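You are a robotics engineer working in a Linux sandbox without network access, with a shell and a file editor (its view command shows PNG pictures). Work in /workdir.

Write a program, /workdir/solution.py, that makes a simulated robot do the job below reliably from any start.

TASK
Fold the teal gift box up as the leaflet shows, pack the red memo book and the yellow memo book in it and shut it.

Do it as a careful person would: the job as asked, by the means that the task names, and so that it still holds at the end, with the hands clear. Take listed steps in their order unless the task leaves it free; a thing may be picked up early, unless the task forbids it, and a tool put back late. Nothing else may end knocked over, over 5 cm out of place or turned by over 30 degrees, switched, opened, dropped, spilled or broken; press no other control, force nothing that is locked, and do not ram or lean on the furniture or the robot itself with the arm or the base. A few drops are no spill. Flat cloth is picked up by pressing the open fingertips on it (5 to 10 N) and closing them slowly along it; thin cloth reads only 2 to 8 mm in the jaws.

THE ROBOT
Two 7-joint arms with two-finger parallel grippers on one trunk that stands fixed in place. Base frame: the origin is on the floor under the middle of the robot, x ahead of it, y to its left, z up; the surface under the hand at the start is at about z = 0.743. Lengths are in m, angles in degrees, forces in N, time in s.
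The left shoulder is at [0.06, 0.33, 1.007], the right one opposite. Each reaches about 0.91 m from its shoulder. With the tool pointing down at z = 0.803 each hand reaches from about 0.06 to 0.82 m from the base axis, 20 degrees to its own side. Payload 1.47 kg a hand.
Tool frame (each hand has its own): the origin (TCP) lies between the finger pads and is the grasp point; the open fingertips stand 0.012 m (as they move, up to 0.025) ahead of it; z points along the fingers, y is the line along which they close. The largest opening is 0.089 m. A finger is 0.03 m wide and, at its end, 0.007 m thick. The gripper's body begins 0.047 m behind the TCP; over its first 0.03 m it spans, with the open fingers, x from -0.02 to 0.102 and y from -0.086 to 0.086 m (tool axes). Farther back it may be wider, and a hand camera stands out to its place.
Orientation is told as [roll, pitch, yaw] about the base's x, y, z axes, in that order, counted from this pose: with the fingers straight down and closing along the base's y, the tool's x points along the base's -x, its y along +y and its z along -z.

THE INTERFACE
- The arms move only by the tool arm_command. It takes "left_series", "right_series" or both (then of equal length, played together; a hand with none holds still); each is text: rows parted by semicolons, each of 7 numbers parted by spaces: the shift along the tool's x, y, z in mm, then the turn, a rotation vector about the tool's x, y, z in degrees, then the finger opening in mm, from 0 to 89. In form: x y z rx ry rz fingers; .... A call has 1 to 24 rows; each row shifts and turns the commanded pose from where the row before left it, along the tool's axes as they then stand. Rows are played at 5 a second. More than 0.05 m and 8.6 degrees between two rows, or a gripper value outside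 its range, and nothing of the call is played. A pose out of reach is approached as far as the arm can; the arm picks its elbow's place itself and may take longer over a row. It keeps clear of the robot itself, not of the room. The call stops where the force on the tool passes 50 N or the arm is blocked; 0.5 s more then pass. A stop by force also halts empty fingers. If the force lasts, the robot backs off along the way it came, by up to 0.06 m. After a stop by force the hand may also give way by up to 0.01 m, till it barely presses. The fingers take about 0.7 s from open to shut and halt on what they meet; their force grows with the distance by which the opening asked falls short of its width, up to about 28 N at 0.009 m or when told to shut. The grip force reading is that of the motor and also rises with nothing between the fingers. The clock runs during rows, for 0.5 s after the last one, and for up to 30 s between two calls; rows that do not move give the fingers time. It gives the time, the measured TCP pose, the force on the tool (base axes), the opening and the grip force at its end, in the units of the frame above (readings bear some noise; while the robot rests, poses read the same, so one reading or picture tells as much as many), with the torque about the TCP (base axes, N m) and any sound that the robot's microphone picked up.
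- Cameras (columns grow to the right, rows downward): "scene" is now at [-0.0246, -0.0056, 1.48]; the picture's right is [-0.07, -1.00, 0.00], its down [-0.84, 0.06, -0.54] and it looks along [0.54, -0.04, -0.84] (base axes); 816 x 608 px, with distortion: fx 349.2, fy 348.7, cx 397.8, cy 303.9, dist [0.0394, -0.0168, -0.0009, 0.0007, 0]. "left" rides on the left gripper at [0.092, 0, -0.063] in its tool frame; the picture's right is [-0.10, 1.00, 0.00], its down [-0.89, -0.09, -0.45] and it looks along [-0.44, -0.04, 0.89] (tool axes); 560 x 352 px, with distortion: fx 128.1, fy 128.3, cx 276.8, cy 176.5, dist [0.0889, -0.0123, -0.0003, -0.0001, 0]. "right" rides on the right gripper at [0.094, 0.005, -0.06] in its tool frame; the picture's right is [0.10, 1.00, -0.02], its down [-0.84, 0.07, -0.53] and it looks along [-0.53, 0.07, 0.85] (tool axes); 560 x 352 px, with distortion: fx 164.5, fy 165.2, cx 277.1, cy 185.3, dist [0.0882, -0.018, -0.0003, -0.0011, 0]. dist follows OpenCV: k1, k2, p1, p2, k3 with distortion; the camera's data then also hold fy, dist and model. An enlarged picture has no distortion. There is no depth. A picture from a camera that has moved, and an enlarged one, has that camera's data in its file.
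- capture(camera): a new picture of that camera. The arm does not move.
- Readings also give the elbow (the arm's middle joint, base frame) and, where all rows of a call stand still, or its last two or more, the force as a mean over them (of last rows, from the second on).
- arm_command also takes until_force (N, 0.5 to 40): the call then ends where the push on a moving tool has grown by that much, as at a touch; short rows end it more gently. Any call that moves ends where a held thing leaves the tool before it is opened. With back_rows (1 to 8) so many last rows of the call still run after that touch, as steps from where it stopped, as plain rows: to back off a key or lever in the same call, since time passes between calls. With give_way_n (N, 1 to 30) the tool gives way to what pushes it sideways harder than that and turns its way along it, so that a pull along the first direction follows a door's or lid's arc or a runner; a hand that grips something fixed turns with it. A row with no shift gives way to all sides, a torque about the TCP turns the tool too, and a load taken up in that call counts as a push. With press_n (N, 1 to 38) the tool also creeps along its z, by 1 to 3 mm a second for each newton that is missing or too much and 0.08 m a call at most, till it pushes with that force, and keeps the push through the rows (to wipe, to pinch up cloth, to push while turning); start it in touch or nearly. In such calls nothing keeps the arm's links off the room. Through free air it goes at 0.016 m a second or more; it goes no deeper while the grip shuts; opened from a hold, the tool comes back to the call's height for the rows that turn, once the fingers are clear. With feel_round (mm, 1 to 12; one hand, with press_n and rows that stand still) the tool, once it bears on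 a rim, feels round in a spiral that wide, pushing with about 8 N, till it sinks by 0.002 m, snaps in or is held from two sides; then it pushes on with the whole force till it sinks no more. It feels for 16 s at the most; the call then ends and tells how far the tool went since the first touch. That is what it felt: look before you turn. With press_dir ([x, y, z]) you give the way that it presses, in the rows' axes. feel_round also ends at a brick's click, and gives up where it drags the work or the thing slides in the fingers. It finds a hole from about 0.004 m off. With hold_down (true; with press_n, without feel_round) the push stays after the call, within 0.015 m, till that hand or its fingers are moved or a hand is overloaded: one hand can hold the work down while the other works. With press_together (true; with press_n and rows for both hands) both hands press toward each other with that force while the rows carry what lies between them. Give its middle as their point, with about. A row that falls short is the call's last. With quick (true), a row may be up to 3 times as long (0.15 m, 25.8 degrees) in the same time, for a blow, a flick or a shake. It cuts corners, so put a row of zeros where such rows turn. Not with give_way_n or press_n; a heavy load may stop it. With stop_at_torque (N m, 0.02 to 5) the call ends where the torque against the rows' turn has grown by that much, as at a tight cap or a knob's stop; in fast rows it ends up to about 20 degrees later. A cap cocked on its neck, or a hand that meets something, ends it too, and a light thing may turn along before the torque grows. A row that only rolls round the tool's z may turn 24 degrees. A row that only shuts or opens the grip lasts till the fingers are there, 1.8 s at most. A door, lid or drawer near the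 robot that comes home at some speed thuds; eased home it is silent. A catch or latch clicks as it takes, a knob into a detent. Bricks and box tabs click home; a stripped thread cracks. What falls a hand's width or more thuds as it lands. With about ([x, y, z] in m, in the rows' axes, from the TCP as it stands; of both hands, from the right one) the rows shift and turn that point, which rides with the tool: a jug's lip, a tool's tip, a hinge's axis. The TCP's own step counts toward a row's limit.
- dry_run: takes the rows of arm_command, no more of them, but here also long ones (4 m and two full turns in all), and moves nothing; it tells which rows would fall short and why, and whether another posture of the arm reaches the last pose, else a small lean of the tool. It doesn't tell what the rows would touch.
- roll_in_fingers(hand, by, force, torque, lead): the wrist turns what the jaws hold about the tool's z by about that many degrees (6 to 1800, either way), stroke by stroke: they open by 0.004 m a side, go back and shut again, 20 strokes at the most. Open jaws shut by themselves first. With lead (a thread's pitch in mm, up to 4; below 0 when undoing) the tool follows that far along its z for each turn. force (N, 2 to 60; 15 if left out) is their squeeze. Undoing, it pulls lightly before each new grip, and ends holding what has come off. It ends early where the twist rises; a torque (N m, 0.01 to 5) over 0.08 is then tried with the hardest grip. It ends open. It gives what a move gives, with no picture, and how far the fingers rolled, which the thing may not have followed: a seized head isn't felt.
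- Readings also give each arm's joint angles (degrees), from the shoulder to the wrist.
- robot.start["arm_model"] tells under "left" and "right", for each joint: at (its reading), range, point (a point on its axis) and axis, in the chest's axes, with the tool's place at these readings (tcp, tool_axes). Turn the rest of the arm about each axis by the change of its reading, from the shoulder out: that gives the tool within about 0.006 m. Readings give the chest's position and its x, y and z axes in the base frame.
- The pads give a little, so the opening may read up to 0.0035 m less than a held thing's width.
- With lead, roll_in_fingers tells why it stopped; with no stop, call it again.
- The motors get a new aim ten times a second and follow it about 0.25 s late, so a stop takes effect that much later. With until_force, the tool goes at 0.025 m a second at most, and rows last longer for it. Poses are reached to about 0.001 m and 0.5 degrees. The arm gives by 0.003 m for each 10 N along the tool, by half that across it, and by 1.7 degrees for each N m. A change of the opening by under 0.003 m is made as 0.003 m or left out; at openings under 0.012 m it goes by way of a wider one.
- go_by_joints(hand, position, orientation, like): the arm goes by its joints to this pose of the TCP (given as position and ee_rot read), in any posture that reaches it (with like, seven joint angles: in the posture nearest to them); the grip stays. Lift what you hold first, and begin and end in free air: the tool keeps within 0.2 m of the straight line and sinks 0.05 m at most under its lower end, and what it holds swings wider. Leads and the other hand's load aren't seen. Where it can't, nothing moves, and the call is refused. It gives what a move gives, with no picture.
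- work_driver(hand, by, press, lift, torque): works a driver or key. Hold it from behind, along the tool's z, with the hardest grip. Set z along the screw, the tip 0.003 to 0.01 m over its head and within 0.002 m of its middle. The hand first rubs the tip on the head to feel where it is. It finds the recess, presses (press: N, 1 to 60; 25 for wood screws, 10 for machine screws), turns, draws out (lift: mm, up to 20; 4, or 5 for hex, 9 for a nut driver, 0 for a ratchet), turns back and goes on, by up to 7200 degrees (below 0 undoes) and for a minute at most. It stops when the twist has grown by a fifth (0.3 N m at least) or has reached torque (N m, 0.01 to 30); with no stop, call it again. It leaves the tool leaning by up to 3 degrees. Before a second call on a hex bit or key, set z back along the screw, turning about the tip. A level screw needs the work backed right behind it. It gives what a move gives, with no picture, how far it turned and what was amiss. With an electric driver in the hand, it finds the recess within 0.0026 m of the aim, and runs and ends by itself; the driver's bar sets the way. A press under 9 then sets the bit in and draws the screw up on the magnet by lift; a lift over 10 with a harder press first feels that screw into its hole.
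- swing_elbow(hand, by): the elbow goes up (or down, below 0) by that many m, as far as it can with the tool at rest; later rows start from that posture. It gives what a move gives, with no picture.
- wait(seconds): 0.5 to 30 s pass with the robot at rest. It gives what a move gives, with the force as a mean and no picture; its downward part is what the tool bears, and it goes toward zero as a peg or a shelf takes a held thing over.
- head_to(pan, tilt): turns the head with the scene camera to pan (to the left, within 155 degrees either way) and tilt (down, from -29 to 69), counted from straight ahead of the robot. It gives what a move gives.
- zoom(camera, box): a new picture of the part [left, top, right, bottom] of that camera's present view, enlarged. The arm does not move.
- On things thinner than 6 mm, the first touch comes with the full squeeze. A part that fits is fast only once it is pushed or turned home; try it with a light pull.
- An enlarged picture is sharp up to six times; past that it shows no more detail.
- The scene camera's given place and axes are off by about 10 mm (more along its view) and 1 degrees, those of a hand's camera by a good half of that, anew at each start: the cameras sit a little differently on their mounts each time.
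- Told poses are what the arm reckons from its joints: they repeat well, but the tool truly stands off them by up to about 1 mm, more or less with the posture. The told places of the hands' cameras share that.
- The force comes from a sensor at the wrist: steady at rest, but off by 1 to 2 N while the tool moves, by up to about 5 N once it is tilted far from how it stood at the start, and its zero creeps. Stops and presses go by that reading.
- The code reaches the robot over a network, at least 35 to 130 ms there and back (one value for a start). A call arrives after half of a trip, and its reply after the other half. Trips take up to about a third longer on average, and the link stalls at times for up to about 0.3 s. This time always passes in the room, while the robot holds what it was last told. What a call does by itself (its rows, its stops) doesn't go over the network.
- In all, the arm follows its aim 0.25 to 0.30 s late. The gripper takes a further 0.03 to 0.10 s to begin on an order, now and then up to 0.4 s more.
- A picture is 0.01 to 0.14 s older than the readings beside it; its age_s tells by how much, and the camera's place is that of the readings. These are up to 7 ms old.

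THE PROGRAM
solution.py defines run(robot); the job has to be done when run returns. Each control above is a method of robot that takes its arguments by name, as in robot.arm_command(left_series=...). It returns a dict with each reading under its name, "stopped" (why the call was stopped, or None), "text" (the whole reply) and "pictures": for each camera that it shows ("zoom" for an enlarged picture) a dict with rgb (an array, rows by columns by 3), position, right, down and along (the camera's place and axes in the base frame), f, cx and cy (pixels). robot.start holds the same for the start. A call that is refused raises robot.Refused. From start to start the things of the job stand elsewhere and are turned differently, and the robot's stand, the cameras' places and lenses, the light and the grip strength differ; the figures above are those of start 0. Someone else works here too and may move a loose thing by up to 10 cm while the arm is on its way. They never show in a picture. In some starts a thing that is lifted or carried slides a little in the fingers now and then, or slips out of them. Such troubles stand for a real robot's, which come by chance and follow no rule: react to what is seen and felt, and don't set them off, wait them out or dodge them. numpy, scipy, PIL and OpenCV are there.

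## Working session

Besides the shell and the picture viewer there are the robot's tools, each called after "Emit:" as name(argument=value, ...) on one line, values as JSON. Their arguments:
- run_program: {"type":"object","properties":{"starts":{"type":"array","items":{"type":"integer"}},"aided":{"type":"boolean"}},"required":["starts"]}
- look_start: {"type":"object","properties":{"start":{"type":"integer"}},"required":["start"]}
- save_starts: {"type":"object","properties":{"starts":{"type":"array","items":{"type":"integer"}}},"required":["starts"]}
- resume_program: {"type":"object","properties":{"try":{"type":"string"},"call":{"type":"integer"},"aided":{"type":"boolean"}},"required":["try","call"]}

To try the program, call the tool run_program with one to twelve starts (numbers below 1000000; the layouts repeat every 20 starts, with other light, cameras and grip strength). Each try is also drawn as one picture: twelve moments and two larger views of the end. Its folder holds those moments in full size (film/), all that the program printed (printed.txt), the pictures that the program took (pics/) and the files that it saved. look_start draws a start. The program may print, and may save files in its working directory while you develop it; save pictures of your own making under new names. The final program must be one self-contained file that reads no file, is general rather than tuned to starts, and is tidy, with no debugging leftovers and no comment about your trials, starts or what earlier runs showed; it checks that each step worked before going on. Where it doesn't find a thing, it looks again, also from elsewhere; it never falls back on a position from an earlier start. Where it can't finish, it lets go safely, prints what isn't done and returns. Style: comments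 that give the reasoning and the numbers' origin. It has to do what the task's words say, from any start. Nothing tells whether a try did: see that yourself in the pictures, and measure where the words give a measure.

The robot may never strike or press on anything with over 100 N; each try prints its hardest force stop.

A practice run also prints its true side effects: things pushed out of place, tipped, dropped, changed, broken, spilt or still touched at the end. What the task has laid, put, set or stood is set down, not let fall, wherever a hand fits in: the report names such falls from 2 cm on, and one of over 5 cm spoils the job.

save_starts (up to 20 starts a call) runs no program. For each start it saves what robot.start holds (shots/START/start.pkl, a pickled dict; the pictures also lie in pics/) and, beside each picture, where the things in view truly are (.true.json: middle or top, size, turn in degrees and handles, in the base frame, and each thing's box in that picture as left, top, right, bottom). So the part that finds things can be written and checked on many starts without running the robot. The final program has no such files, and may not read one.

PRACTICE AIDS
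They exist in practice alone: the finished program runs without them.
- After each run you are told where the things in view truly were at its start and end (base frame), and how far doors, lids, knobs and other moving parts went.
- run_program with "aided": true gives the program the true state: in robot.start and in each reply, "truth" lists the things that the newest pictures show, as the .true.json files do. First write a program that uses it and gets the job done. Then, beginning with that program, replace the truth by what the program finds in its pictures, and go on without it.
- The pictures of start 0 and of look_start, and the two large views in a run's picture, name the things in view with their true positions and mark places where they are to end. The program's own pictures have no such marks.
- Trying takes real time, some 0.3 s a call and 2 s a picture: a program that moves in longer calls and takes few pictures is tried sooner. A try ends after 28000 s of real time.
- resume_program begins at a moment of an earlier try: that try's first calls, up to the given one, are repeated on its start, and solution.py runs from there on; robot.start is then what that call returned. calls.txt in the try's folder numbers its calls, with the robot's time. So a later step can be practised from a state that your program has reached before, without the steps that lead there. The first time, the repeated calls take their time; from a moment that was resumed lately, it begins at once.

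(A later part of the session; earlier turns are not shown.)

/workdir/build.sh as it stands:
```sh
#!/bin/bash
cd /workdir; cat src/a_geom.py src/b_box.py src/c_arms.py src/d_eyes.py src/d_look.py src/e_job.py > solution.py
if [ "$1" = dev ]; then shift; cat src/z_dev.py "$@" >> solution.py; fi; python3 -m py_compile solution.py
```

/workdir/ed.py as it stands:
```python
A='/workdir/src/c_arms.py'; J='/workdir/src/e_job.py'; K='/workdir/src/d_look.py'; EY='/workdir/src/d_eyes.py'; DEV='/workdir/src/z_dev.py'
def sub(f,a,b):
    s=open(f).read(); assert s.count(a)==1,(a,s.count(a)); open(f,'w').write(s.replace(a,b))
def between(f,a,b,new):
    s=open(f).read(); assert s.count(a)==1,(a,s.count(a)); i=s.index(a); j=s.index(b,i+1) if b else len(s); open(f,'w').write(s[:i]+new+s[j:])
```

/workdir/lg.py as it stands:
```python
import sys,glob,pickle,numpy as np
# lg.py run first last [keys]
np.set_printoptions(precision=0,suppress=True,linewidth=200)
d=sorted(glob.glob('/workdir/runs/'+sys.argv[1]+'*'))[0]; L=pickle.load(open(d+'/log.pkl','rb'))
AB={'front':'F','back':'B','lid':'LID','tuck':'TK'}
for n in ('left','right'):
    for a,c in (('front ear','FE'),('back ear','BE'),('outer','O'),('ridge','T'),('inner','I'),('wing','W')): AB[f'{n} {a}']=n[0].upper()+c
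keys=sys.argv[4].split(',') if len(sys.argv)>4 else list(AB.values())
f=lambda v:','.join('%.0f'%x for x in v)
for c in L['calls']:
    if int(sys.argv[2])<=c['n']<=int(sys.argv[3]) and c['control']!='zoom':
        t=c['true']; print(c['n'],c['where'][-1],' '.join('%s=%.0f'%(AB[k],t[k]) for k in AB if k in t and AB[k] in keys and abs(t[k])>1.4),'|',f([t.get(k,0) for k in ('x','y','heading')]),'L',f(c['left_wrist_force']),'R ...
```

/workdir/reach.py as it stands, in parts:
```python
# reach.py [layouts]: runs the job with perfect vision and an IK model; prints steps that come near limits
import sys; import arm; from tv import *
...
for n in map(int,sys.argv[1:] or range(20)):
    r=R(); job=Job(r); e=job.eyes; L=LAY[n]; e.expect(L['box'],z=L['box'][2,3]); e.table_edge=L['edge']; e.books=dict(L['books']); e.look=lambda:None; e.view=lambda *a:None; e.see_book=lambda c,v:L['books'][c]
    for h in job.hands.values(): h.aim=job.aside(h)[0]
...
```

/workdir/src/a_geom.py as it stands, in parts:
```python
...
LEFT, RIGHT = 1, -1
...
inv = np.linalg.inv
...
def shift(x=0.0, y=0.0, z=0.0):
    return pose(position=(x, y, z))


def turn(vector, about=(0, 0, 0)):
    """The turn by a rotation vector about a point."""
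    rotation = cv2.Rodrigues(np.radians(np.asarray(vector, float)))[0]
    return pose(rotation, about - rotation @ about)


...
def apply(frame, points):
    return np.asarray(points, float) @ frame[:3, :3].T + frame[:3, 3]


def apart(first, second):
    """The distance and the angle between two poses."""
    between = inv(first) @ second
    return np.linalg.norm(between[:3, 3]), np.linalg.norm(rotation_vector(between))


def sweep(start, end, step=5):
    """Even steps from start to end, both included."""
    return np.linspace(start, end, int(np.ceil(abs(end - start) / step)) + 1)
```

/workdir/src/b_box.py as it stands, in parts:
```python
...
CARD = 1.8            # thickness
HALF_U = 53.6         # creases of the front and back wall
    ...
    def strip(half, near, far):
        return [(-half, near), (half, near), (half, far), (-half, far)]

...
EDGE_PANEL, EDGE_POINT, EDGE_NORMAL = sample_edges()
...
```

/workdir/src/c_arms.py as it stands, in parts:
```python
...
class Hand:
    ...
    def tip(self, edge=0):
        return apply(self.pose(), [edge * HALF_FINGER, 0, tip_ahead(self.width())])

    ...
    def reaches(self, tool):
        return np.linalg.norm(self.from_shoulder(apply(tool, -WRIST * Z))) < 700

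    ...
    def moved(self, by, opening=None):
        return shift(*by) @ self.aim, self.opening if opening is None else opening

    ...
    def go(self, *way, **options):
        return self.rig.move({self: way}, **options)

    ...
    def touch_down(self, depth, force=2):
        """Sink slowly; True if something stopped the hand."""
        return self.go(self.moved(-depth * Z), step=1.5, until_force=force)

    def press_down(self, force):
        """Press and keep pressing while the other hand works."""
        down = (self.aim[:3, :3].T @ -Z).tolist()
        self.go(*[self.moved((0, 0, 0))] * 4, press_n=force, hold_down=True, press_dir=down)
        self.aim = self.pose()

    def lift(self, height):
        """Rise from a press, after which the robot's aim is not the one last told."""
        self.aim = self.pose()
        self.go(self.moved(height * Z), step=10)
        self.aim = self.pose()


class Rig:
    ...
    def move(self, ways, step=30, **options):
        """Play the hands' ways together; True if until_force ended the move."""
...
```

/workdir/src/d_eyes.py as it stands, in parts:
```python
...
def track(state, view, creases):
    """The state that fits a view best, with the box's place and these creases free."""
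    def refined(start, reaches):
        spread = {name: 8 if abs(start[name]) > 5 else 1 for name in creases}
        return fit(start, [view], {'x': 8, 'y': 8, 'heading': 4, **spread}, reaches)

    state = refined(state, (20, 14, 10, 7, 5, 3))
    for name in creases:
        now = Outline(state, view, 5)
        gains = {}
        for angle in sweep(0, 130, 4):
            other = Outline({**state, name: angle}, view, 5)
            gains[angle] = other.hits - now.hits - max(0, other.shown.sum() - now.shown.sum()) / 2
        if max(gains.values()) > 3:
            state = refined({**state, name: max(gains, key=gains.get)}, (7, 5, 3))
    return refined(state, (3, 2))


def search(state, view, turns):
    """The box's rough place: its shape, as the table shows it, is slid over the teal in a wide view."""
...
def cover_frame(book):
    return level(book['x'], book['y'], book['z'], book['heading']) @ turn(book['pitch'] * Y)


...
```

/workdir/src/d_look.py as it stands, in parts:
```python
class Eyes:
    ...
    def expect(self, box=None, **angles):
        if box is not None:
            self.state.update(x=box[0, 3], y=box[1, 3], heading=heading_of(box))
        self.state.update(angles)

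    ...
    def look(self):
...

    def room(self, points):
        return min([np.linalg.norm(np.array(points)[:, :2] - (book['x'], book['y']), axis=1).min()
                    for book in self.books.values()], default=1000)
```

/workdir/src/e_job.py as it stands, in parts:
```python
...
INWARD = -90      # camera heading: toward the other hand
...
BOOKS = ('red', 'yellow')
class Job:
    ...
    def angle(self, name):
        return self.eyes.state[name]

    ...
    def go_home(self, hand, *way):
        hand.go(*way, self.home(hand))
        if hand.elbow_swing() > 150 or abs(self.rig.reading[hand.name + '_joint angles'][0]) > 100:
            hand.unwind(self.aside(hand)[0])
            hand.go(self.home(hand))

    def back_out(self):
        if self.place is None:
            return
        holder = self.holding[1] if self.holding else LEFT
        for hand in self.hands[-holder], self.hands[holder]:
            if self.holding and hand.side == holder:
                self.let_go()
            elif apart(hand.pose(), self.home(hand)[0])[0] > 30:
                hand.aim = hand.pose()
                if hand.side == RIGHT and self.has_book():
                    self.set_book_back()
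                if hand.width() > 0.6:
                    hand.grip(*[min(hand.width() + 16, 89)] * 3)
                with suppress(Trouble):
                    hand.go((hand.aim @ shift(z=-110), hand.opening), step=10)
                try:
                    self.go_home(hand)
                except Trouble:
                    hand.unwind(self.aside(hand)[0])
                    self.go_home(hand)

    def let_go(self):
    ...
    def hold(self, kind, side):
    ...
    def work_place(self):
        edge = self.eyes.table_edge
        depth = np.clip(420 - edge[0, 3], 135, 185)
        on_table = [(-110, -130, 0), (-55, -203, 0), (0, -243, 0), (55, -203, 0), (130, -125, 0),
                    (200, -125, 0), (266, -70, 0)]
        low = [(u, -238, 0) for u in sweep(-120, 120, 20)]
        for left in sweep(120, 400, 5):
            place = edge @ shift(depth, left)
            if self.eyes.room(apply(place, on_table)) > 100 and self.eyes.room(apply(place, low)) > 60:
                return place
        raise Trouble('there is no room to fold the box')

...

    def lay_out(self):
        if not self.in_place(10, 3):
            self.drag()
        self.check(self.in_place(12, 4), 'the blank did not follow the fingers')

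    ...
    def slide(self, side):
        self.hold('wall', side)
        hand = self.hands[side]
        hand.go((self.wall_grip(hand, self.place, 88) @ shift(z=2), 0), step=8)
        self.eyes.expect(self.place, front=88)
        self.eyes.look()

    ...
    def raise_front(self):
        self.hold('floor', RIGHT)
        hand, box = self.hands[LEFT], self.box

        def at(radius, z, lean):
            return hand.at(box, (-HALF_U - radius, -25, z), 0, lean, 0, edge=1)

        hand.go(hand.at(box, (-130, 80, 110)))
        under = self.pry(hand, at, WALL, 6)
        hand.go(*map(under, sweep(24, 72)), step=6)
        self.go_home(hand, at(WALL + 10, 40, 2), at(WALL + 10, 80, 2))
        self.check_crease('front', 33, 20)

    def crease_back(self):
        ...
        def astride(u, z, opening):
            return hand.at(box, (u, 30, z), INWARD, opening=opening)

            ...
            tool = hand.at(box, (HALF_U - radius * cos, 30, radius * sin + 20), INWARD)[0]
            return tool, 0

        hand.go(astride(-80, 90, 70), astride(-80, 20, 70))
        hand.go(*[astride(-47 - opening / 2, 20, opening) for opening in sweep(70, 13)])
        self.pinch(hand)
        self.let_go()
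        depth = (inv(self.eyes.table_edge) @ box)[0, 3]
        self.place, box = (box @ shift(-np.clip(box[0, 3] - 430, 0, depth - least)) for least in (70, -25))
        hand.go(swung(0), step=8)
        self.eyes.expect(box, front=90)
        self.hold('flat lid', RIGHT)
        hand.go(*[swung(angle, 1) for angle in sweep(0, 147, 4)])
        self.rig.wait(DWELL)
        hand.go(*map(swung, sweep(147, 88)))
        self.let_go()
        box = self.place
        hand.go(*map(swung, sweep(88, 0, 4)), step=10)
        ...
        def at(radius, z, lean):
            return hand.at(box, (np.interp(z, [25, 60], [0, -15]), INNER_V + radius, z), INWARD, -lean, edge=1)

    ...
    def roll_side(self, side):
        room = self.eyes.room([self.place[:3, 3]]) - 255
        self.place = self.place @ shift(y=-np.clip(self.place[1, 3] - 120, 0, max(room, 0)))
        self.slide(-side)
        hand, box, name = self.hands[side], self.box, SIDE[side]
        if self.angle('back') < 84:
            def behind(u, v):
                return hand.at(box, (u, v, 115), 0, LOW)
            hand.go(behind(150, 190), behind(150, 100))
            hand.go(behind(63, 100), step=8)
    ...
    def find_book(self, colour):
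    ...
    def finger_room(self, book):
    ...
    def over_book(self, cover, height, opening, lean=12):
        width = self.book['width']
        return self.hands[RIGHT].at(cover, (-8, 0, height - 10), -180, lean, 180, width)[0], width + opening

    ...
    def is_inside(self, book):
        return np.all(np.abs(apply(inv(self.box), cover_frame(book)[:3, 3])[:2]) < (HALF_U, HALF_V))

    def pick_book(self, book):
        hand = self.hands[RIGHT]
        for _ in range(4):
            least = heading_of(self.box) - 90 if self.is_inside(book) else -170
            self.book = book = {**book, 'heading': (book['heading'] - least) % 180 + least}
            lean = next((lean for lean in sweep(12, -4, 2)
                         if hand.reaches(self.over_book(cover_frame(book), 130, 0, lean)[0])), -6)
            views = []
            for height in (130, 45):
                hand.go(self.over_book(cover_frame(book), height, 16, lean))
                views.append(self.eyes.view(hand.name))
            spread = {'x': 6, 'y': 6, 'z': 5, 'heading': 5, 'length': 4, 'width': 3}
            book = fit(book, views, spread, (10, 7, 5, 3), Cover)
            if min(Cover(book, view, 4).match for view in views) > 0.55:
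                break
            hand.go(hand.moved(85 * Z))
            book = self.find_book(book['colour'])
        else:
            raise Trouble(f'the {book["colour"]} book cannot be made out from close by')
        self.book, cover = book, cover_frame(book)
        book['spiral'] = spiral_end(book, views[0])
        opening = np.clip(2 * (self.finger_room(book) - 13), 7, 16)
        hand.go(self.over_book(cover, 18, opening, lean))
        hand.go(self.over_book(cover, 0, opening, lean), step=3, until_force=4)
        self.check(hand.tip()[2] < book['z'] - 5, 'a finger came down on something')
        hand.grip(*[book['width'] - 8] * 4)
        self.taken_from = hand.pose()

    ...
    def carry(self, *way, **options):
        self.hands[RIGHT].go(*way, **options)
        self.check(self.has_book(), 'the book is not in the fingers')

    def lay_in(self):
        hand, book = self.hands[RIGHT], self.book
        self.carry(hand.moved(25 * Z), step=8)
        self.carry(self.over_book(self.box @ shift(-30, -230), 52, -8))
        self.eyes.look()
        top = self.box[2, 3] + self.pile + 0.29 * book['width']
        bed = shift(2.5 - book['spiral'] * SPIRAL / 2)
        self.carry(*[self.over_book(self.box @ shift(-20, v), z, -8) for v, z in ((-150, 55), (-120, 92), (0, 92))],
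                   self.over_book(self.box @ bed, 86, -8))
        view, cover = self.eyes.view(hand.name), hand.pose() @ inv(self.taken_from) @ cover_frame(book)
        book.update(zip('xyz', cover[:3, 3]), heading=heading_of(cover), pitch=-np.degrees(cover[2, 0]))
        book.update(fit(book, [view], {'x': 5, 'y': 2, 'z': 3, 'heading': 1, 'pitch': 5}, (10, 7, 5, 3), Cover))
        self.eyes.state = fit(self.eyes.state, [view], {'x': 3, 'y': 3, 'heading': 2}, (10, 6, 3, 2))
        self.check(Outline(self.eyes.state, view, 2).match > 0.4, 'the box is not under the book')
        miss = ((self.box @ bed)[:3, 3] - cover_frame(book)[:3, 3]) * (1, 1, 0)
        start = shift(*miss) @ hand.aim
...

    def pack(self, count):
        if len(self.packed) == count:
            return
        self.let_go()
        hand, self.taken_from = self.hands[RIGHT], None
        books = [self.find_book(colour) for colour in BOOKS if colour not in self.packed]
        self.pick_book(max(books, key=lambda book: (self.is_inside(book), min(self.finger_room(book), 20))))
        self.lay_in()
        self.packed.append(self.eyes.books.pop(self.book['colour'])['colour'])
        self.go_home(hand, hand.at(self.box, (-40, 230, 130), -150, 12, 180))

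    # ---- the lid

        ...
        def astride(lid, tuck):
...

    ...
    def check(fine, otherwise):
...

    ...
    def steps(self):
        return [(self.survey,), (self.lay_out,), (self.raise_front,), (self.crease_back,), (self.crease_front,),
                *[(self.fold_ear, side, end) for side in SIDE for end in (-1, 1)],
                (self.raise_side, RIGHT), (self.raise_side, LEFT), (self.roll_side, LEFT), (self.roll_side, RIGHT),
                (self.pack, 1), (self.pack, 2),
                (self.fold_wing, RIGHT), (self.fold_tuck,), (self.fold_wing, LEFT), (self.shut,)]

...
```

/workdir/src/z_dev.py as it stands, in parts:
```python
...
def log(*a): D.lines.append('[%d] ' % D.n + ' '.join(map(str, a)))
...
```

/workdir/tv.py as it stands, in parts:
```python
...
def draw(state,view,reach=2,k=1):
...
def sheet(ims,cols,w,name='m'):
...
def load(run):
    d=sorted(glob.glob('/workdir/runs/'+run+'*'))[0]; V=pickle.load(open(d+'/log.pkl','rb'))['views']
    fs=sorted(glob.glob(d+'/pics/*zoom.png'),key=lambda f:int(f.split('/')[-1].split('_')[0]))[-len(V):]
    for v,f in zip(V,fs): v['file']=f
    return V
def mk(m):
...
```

```bash
cd /workdir; cat > sm.py <<'E'
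# sm.py RUN [all]: short logs
import sys,glob,re
for d in sorted(glob.glob('/workdir/runs/'+sys.argv[1]+'*')):
    print('==',d.split('/')[-1]); L=open(d+'/log.txt').read().strip().split('\n'); last={}; out=''
    for l in L:
        m=re.match(r'\[(\d+)\] (\d+) \w+[^|]*\| ([^|]*)\| (.*)',l)
        if m:
            now=dict(x.split('=') for x in m[3].split()); out+=' <%s>'%m[2]+''.join(' %s=%s'%(k,v) for k,v in now.items() if abs(int(v)-int(last.get(k,0)))>8); last=now
            if m[2] in('1','12','18'): out+=' @'+m[4]
        else: out+='\n'+re.sub(r'\s+',' ',l)[:230]
    print(out)
E
python3 sm.py 071
```

```text
== 071_start15
 <0>
[19] true | 577 183 21.0 z 747.3 [0.746, 0.748] place [510.7 203.1] 6.0 <1> @515 202 6.9 t=56 <2> F=32
[66] look 1 x 448/445 <3> F=51 B=67 <4> F=87 <5> LFE=83 <6> B=77 LBE=80 <7> RFE=82 <8> RBE=81 <9> RO=48 <10> LO=51
[149] ['attempt:1303', 'roll_side:1070'] heard: click, click <11> B=88
[171] ['attempt:1303', 'roll_side:1070'] heard: click, click <12> @454 118 5.5 t=503
[187] book a finger came do match 1.00 0.00 err [-2.3 0.9 2.2] pitch 0/0 w 57.7/58 12.0
[193] look 3 
[195] book the box is not u match 1.00 0.71 err [-0.9 -0.3 3.4] pitch -1/1 w 57.7/58 
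[200] book the book does no match 0.67 0.70 err [-0.9 0.5 3. ] pitch 0/0 w 57.7/58  <13>
[218] book a finger came do match 1.00 0.14 err [0.8 0.7 2.2] pitch 0/0 w 58.2/58 -4.0
[218] TROUBLE ['pack:1193', 'pick_book:1140'] a finger came down on something F=89 LFE=90 LBE=90 LO=90 LT=95 LI=86 | 453 120 6.0
[230] book a finger came do match 1.00 0.14 err [0.5 0.7 1.9] pitch 0/0 w 58.3/58 -4.0
[236] book the box is not u match 0.90 0.79 err [-2.1 -0.4 2.6] pitch -17/16 w 58.3/58 
[241] book the book does no match 0.79 0.76 err [-0.8 -0.3 4. ] pitch 0/0 w 58.3/58  <14> <15> RW=102 <16> TK=67 <17> LW=104
[286] look 1 x 452/449 <18> LID=93 TK=84 @452 121 11.5 t=766
[286] END LFE=90 LBE=90 LO=90 LT=94 LI=85 LW=102 RFE=90 RBE=90 RO=90 RT=90 RI=90 RW=102 | 449 121 12.0
== 071_start19
 <0>
[19] true | 562 190 19.0 z 745.0 [0.745, 0.747] place [562.5 282.6] -1.0 <1> @563 276 1.2 t=41 <2> F=33 <3> F=48 B=67 <4> F=86 <5> LFE=82 <6> LBE=80 <7> RFE=83 <8> RBE=78 <9> RO=48 <10> LO=51
[145] ['attempt:1303', 'roll_side:1070'] heard: click, click <11> F=87 B=87
[167] ['attempt:1303', 'roll_side:1070'] heard: click, click <12> @503 181 0.9 t=483
[183] book a finger came do match 1.00 0.00 err [-0.8 2.1 1.2] pitch 0/0 w 56.2/56 12.0
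[183] TROUBLE ['pack:1193', 'pick_book:1140'] a finger came down on something LFE=90 LO=90 LT=88 LI=91 RFE=90 RBE=90 RO=90 RT=90 RI=90 | 498 195 3.0
[197] book a finger came do match 1.00 0.00 err [-1. 2.7 1.7] pitch 0/0 w 55.9/56 12.0
[203] book the box is not u match 0.92 0.75 err [-2. -0.1 2.9] pitch 0/1 w 55.9/56 
[208] book the book does no match 0.71 0.68 err [-0.8 0.3 2.7] pitch 0/0 w 55.9/56  <13>
[218] book a finger came do match 1.00 0.00 err [-0.8 1.7 1. ] pitch 0/0 w 56.4/56 12.0
[224] book the box is not u match 0.94 0.79 err [-1.2 0.2 2.8] pitch -1/0 w 56.4/56 
[229] book the book does no match 0.83 0.72 err [-2.8 -0.2 3.4] pitch 0/0 w 56.4/56  <14> <15> RW=102 <16> TK=68 <17> LW=103 <18> LID=91 TK=85 @496 199 1.5 t=722
[274] END LFE=90 LBE=90 LO=90 LT=88 LI=91 LW=102 RFE=90 RBE=90 RO=90 RT=90 RI=90 | 495 198 1.0
== 071_start4
 <0>
[19] true | 353 274 19.0 z 746.3 [0.746, 0.748] place [388.4 339.9] 5.0 <1> @385 337 6.7 t=44 <2> F=34 LFE=56
[48] ['crease_back:953', 'hold:787'] right hand out of reach, approached as far as the arm can: row 19 (row 19: the arm is stretched; short by 0.008 m and 0.0 degrees)
[48] TROUBLE ['crease_back:953', 'hold:787'] the arm stopped: out of reach F=90 | 393 345 6.0
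[54] look 1 LFE 45/-0
[58] look 1 LFE 48/-0
[66] ['crease_back:953', 'hold:787'] right hand out of reach, approached as far as the arm can: row 19 (row 19: the arm is stretched; short by 0.016 m and 0.0 degrees)
[66] TROUBLE ['crease_back:953', 'hold:787'] the arm stopped: out of reach F=90 | 395 354 5.0
[72] look 1 LFE 56/-0
[76] look 1 LFE 60/-0
[84] ['crease_back:953', 'hold:787'] right hand out of reach, approached as far as the arm can: row 19 (row 19: the arm is stretched; short by 0.018 m and 0.0 degrees)
[84] TROUBLE ['crease_back:953', 'hold:787'] the arm stopped: out of reach F=90 | 397 363 4.0
[90] look 1 LFE 63/-0
[94] look 1 LFE 65/-0
[102] ['crease_back:953', 'hold:787'] right hand out of reach, approached as far as the arm can: row 19 (row 19: the arm is stretched; short by 0.023 m and 0.0 degrees)
[102] TROUBLE ['crease_back:953', 'hold:787'] the arm stopped: out of reach F=90 | 401 372 4.0
== 071_start5
 <0>
[19] true | 396 57 -22.0 z 745.3 [0.745, 0.747] place [415.5 130.7] 2.0 <1> @420 131 -0.0 t=58 <2> F=34 <3> F=51 B=68 <4> F=86 <5> LFE=82 <6> LBE=79 <7> RFE=82 <8> RBE=79 <9> RO=48 <10> LO=50
[150] ['attempt:1303', 'roll_side:1070'] heard: click, click <11> B=87
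[174] ['attempt:1303', 'roll_side:1070'] heard: click, click <12> @427 110 -1.5 t=499
[190] book a finger came do match 1.00 0.00 err [ 0.5 -0.3 1.2] pitch 0/0 w 54.2/54 12.0
[196] look 3 
[198] book the box is not u match 1.00 0.91 err [0.8 0.5 1. ] pitch -0/0 w 54.2/54 
[203] book the book does no match 0.81 0.74 err [ 1.3 -0.6 1.2] pitch 0/0 w 54.2/54  <13>
[221] book a finger came do match 1.00 0.00 err [ 0.4 -0.7 0.7] pitch 0/0 w 54.5/54 12.0
[227] book the box is not u match 0.96 0.92 err [ 0.9 -0.1 0.9] pitch -0/1 w 54.5/54 
[232] book the book does no match 0.98 0.73 err [-0.8 0.5 3.4] pitch 0/0 w 54.5/54  <14> <15> RW=102 <16> TK=64 <17> LW=100 <18> LID=93 TK=84 @429 116 -6.9 t=735
[278] END LFE=90 LO=90 LT=90 LI=89 LW=99 RFE=90 RBE=90 RO=90 RT=92 RI=88 RW=102 | 428 116 -7.0
```

```bash
cd /workdir
python3 - <<'E'
from tv import *
for r,ns in (('071_start19',(182,183,197)),('071_start15',(217,218,230))):
    C={c['n']:c for c in pickle.load(open(f'runs/{r}/log.pkl','rb'))['calls']}
    for n in ns: c=C[n]; print(n,np.array(c['right_position'])*1000,c['right_wrist_force'],c['right_gripper_width'],(c['stopped'] or '')[:60])
LAY=pickle.load(open('layouts.pkl','rb'))
print([(i,int(min(np.linalg.norm(apply(L['box'],np.c_[EDGE_POINT,0*EDGE_PANEL])[:,:2]-(b['x'],b['y']),axis=1).min() for b in L['books'].values()))) for i,L in enumerate(LAY)])
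V=load('071_start5'); print([(m['n'],m['camera']) for m in V if m['camera']=='scene'][:9])
S=[m for m in V if m['camera']=='scene']
for m in S[:12]: print(m['n'],[np.array(t['centre'][:2])*1000 for k,t in sorted(m['truth'].items())])
ims=[cv2.imread(S[i]['file']) for i in (2,4,5)]+[draw(m['state'],mk(m)) for m in S if m['n']==194]
sheet(ims,4,400)
E
```

```text
182 [600.7 -34.1 826.1] [3.1, -8.7, 31.5] 0.0716 
183 [600.3 -29.5 823.8] [0.8, 0.2, -0.3] 0.0716 stopped in row 3 (right hand): the force on the tool changed
197 [588.  -46.4 784.7] [-0.2, -0.3, -0.2] 0.072 
217 [ 729.8 -187.2  805.2] [-0.6, 0.3, -0.6] 0.0732 
218 [ 729.6 -188.   787.3] [-0.4, 0.1, -1.0] 0.0732 
230 [ 730.7 -186.7  785.1] [-0.3, -0.1, -0.6] 0.0735 
[(0, 152), (1, 145), (2, 80), (3, 102), (4, 88), (5, 34), (6, 174), (7, 145), (8, 109), (9, 69), (10, 125), (11, 95), (12, 113), (13, 121), (14, 111), (15, 80), (16, 87), (17, 96), (18, 117), (19, 49)]
[(3, 'scene'), (4, 'scene'), (5, 'scene'), (19, 'scene'), (26, 'scene'), (32, 'scene'), (36, 'scene'), (44, 'scene'), (55, 'scene')]
3 [array([ 535., -161.]), array([396.,  57.]), array([ 489., -253.])]
4 [array([ 535., -161.]), array([396.,  57.]), array([ 489., -253.])]
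5 [array([ 535., -161.]), array([396.,  57.]), array([ 489., -253.])]
19 [array([ 535., -161.]), array([396.,  57.]), array([ 489., -253.])]
26 [array([584., -98.]), array([425., 122.]), array([ 516., -175.])]
32 [array([580., -96.]), array([420., 131.]), array([ 514., -175.])]
36 [array([580., -96.]), array([420., 132.]), array([ 514., -175.])]
44 [array([580., -96.]), array([425., 134.]), array([ 514., -175.])]
55 [array([580., -96.]), array([429., 135.]), array([ 514., -175.])]
67 [array([580., -96.]), array([427., 135.]), array([ 514., -175.])]
70 [array([580., -96.]), array([427., 135.]), array([ 514., -175.])]
75 [array([580., -96.]), array([428., 135.]), array([ 514., -175.])]
```

View /workdir/pics/m.png

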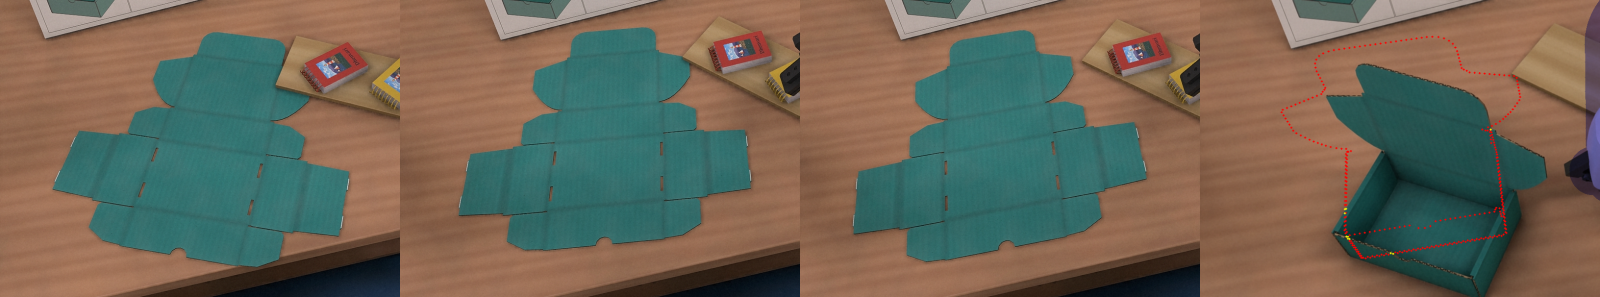

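```bash
cd /workdir && python3 lg.py 071_start5 186 209 LID,RW | cut -c1-80; python3 lg.py 071_start15 186 191 LID,RW | cut -c1-80;python3 lg.py 071_start19 178 197 LID,RW | cut -c1-80
```

```text
187 pick_book:1126  | 424,109,-2 L 0,1,2 R 0,0,0   
189 pick_book:1139  | 424,109,-2 L 0,2,2 R 0,-0,-0   
190 pick_book:1140  | 424,109,-2 L 0,2,1 R 0,0,-0   
191 pick_book:1142  | 424,109,-2 L 0,2,1 R 0,0,-0   
192 carry:1152  | 424,109,-2 L 0,1,1 R 0,0,-1   
193 carry:1152  | 385,107,-31 L 0,2,1 R 0,0,-1   
197 carry:1152  | 385,107,-31 L 0,2,2 R 0,0,-1   
199 carry:1152  | 385,107,-31 L -0,2,2 R 0,0,-1   
200 lay_in:1173  | 385,107,-31 L 0,2,2 R 0,0,0   row 24 (right hand): the force 
201 lay_in:1179  | 385,107,-31 L 0,2,2 R 0,0,-0   
202 lay_in:1180  | 385,107,-31 L 0,2,2 R 0,0,-0   
204 go_home:725  | 385,107,-31 L 0,2,2 R 0,0,-0   
205 go_home:725  | 385,107,-31 L -0,2,2 R -0,0,-0   
206 hold:775  | 385,107,-31 L 1,1,0 R -0,0,-0   
207 pinch:799  | 387,105,-32 L 1,1,1 R 0,0,-0   
209 slide:873  | 425,117,-2 L 1,2,4 R 0,0,-0   
186 pick_book:1139  | 452,118,6 L 0,-0,0 R -1,0,-1   
187 pick_book:1140  | 452,118,6 L 0,-0,0 R -0,-0,-1   
188 pick_book:1142  | 452,118,6 L 0,-0,0 R -0,0,0   
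189 carry:1152  | 452,118,6 L 0,-0,0 R -0,-0,-2   
190 carry:1152  | 423,113,-17 L 0,-0,0 R -1,-1,-1   
178 pick_book:1126  | 500,180,1 L 0,-0,-0 R -0,-0,-1   
180 pick_book:1126  | 501,180,1 L -0,-0,-0 R -0,-4,14   
182 pick_book:1139  | 501,180,1 L -0,-0,-0 R 3,-9,32   
183 pick_book:1140  | 498,195,3 L -0,-0,-0 R 1,0,-0   row 3 (right hand): the fo
184 back_out:742  | 498,195,3 L -0,-0,-0 R -0,-0,-0   
185 back_out:744  | 498,195,3 L 0,-0,-0 R 0,-0,-1   
186 go_home:725  | 498,195,3 L -0,0,-0 R -0,-1,-0   
188 find_book:1089  | 498,195,3 L 0,0,-0 R -0,-1,-1   
190 find_book:1089  | 498,195,3 L 0,-0,-0 R -0,-1,-0   
192 pick_book:1126  | 498,195,3 L 0,-0,-0 R -0,-0,-0   
194 pick_book:1126  | 498,195,3 L 0,-0,-0 R -0,-0,-1   
196 pick_book:1139  | 498,195,3 L -0,-0,-0 R -0,-0,-0   
197 pick_book:1140  | 498,195,3 L 0,-0,-0 R -0,-0,-0   
```

```bash
cd /workdir && python3 - <<'E'
from ed import *
sub(J,'''    def lay_out(self):
''','''    def pull_free(self):
        outline = np.c_[EDGE_POINT, 0 * EDGE_PANEL]
        nearest = min(outline, key=lambda point: self.eyes.room(self.box, [point]))
        if self.eyes.room(self.box, [nearest]) > 75:
            return
        hand, holder = self.hands[LEFT], self.hands[RIGHT]
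        book = max(self.eyes.books.values(), key=lambda book: apart(cover_frame(book), self.box @ shift(*nearest))[0])
        u = np.clip(nearest[0], 0, 200)
        self.rig.move({hand: [hand.at(self.box, (u, 45, z)) for z in (60, CARD + 4)],
                       holder: [holder.at(shift(*cover_frame(book)[:3, 3]), (0, 0, z)) for z in (60, 15)]})
        holder.touch_down(30)
        holder.press_down(6)
        hand.go(*[hand.at(self.box, (u, v, CARD - 11)) for v in (45, 125)], step=6)
        self.go_home(hand, hand.moved(70 * Z))
        holder.lift(40)
        self.go_home(holder)
        self.eyes.expect(self.box @ shift(y=70))
        self.eyes.look()
        self.check(self.eyes.room(self.box, outline) > 75, 'the blank does not come out from under the board')

    def lay_out(self):
''')
sub(J,"(self.survey,), (self.lay_out,),","(self.survey,), (self.lay_out,),")
sub(J,'''        self.let_go()
        start, place, ways''','''        self.let_go()
        self.pull_free()
        start, place, ways''')
sub(J,"if self.eyes.room(self.box, [nearest]) > 75:","if self.angle('back') > 10 or self.eyes.room(self.box, [nearest]) > 75:")
between(K,'    def room(self',None,'''    def room(self, frame, points):
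        return min([np.linalg.norm(apply(frame, points)[:, :2] - (book['x'], book['y']), axis=1).min()
                    for book in self.books.values()], default=1000)

''')
sub(J,"self.eyes.room(apply(place, on_table)) > 100 and self.eyes.room(apply(place, low)) > 60","self.eyes.room(place, on_table) > 100 and self.eyes.room(place, low) > 60")
sub(J,"self.eyes.room([self.place[:3, 3]]) - 255","self.eyes.room(self.place, [(0, 0, 0)]) - 255")
sub(J,'''        self.place, box = (box @ shift(-np.clip(box[0, 3] - 430, 0, depth - least)) for least in (70, -25))
''','''        self.place = box @ shift(-np.clip(box[0, 3] - 430, 0, depth - 70))
        nearer = [box @ shift(-back) @ turn(-min(back / 4, 12) * Z) for back in sweep(0, depth + 25, 10)]
        box = next((place for place in nearer if holder.reaches(holder.at(place, (205, 45, 50), INWARD, 45)[0])),
                   nearer[-1])
''')
sub(J,"hand, box = self.hands[LEFT], self.box\n\n        def astride(u","hand, holder, box = self.hands[LEFT], self.hands[RIGHT], self.box\n\n        def astride(u")
sub(J,"self.check(hand.tip()[2] < book['z'] - 5, 'a finger came down on something')","self.check(hand.tip()[2] < book['z'] - 3.5, 'a finger came down on something')")
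sub(J,"(-8, 0, height - 10)","(-8, 0, height - 11)")
sub(J,'''        self.carry(self.over_book(self.box @ shift(-30, -230), 52, -8))
''','''        near = max(apply(inv(self.box), hand.aim[:3, 3])[1] + 290, 0)
        self.carry(hand.moved(-near * self.box[:3, 1]), self.over_book(self.box @ shift(-30, -290), 60, -8))
''')
sub(J,"self.carry(hand.moved(25 * Z), step=8)","self.carry(hand.moved((70 if self.is_inside(book) else 30) * Z), step=8)")
sub(J,"((-150, 55), (-120, 92), (0, 92))","((-160, 60), (-130, 95), (0, 95))")
sub(J,'''        self.let_go()
        hand, self.taken_from = self.hands[RIGHT], None
        books = [self.find_book(colour) for colour in BOOKS if colour not in self.packed]
        self.pick_book(max(books, key=lambda book: (self.is_inside(book), min(self.finger_room(book), 20))))
''','''        hand, self.taken_from = self.hands[RIGHT], None
        books = [self.find_book(colour) for colour in BOOKS if colour not in self.packed]
        book = max(books, key=lambda book: (self.is_inside(book), min(self.finger_room(book), 20)))
        if not self.is_inside(book):
            self.make_room()
        self.let_go()
        self.pick_book(book)
''')
sub(J,'''    def pack(self, count):''','''    def make_room(self):
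        hand, start = self.hands[RIGHT], self.place
        while (self.eyes.room(self.place, [(HALF_U, -121, 0)]) < 160
               and hand.reaches(hand.at(self.place, (0, -10, 100), -180, 12, 180)[0])):
            self.place = self.place @ shift(y=10)
        if self.place is not start:
            self.slide(LEFT)

    def pack(self, count):''')
sub(EY,'''    for name in creases:
        now = Outline''','''    for name in [name for name in creases if state[name] > 5 or name == 'lid']:
        now = Outline''')
sub('reach.py',"e.see_book=lambda c,v:L['books'][c]","e.see_book=lambda c,v:L['books'][c]")
E
python3 reach.py | sed 's/L [a-z_.]*:q4//g' | tr -s ' ' && ./build.sh dev
```

```text
0 408,148,4 > 410,120,4 | 
1 390,239,3 > 393,178,3 > 393,174,3 > 391,214,3 | 
2 409,209,3 > 411,152,3 > 411,150,3 > 409,190,3 | 
3 433,176,-4 > 430,176,-4 > 426,120,-4 > 428,150,-4 |
4 369,332,6 > 378,250,6 > 378,249,6 > 374,289,6 | L raise_front.pry:far5 q4 R crease_back.hold:q4 R crease_back.let_go:q4 
5 417,138,1 > 418,120,1 |
6 422,164,-1 > 421,120,-1 |
7 382,108,0 | 
8 428,244,-7 > 416,156,-7 > 420,185,-7 | 
9 389,119,-2 | 
10 419,139,2 > 419,120,2 |
11 371,244,1 > 372,155,1 > 372,175,1 | 
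12 433,117,-5 > 430,117,-5 |
13 396,269,5 > 402,196,5 > 403,187,5 > 398,237,5 | 
14 387,169,4 > 390,120,4 > 388,150,4 | 
15 509,200,6 > 444,193,6 > 452,120,6 > 451,130,6 |
16 423,109,-4 | R pack.pick_book:q4 R pack.carry:q4 
17 392,193,-2 > 388,120,-2 > 389,130,-2 | 
18 582,225,-2 > 517,227,-2 > 514,127,-2 > 514,123,-2 > 515,163,-2 |
19 557,276,-0 > 492,277,-0 > 492,180,-0 > 492,174,-0 > 492,214,-0 | R crease_back.hold:q4 R crease_back.let_go:q4 
```

```bash
cd /workdir && python3 - <<'E'
from ed import *
sub('sm.py',"        else: out+=","""        elif 'heard: click' in l and 'roll_side' in l: out+=' c'*l.count('click')
        elif ' true ' in l: out+=' '+re.sub(r'\\s+',' ',l[l.index(' z '):])
        elif ' book ' in l and ' match ' in l:
            w=re.search(r'match (\\S+) (\\S+) err \\[(.*)\\] pitch (\\S+)/(\\S+)',l); e=[float(x) for x in w[3].split()]
            out+=' b' if float(w[1])>.55 and max(map(abs,e[:2]))<3 and abs(abs(float(w[4]))-float(w[5]))<4 else '\\n'+re.sub(r'\\s+',' ',l)
        elif ' END ' in l: out+=' END'
        else: out+=""")
E
```

```text
(no output)
```

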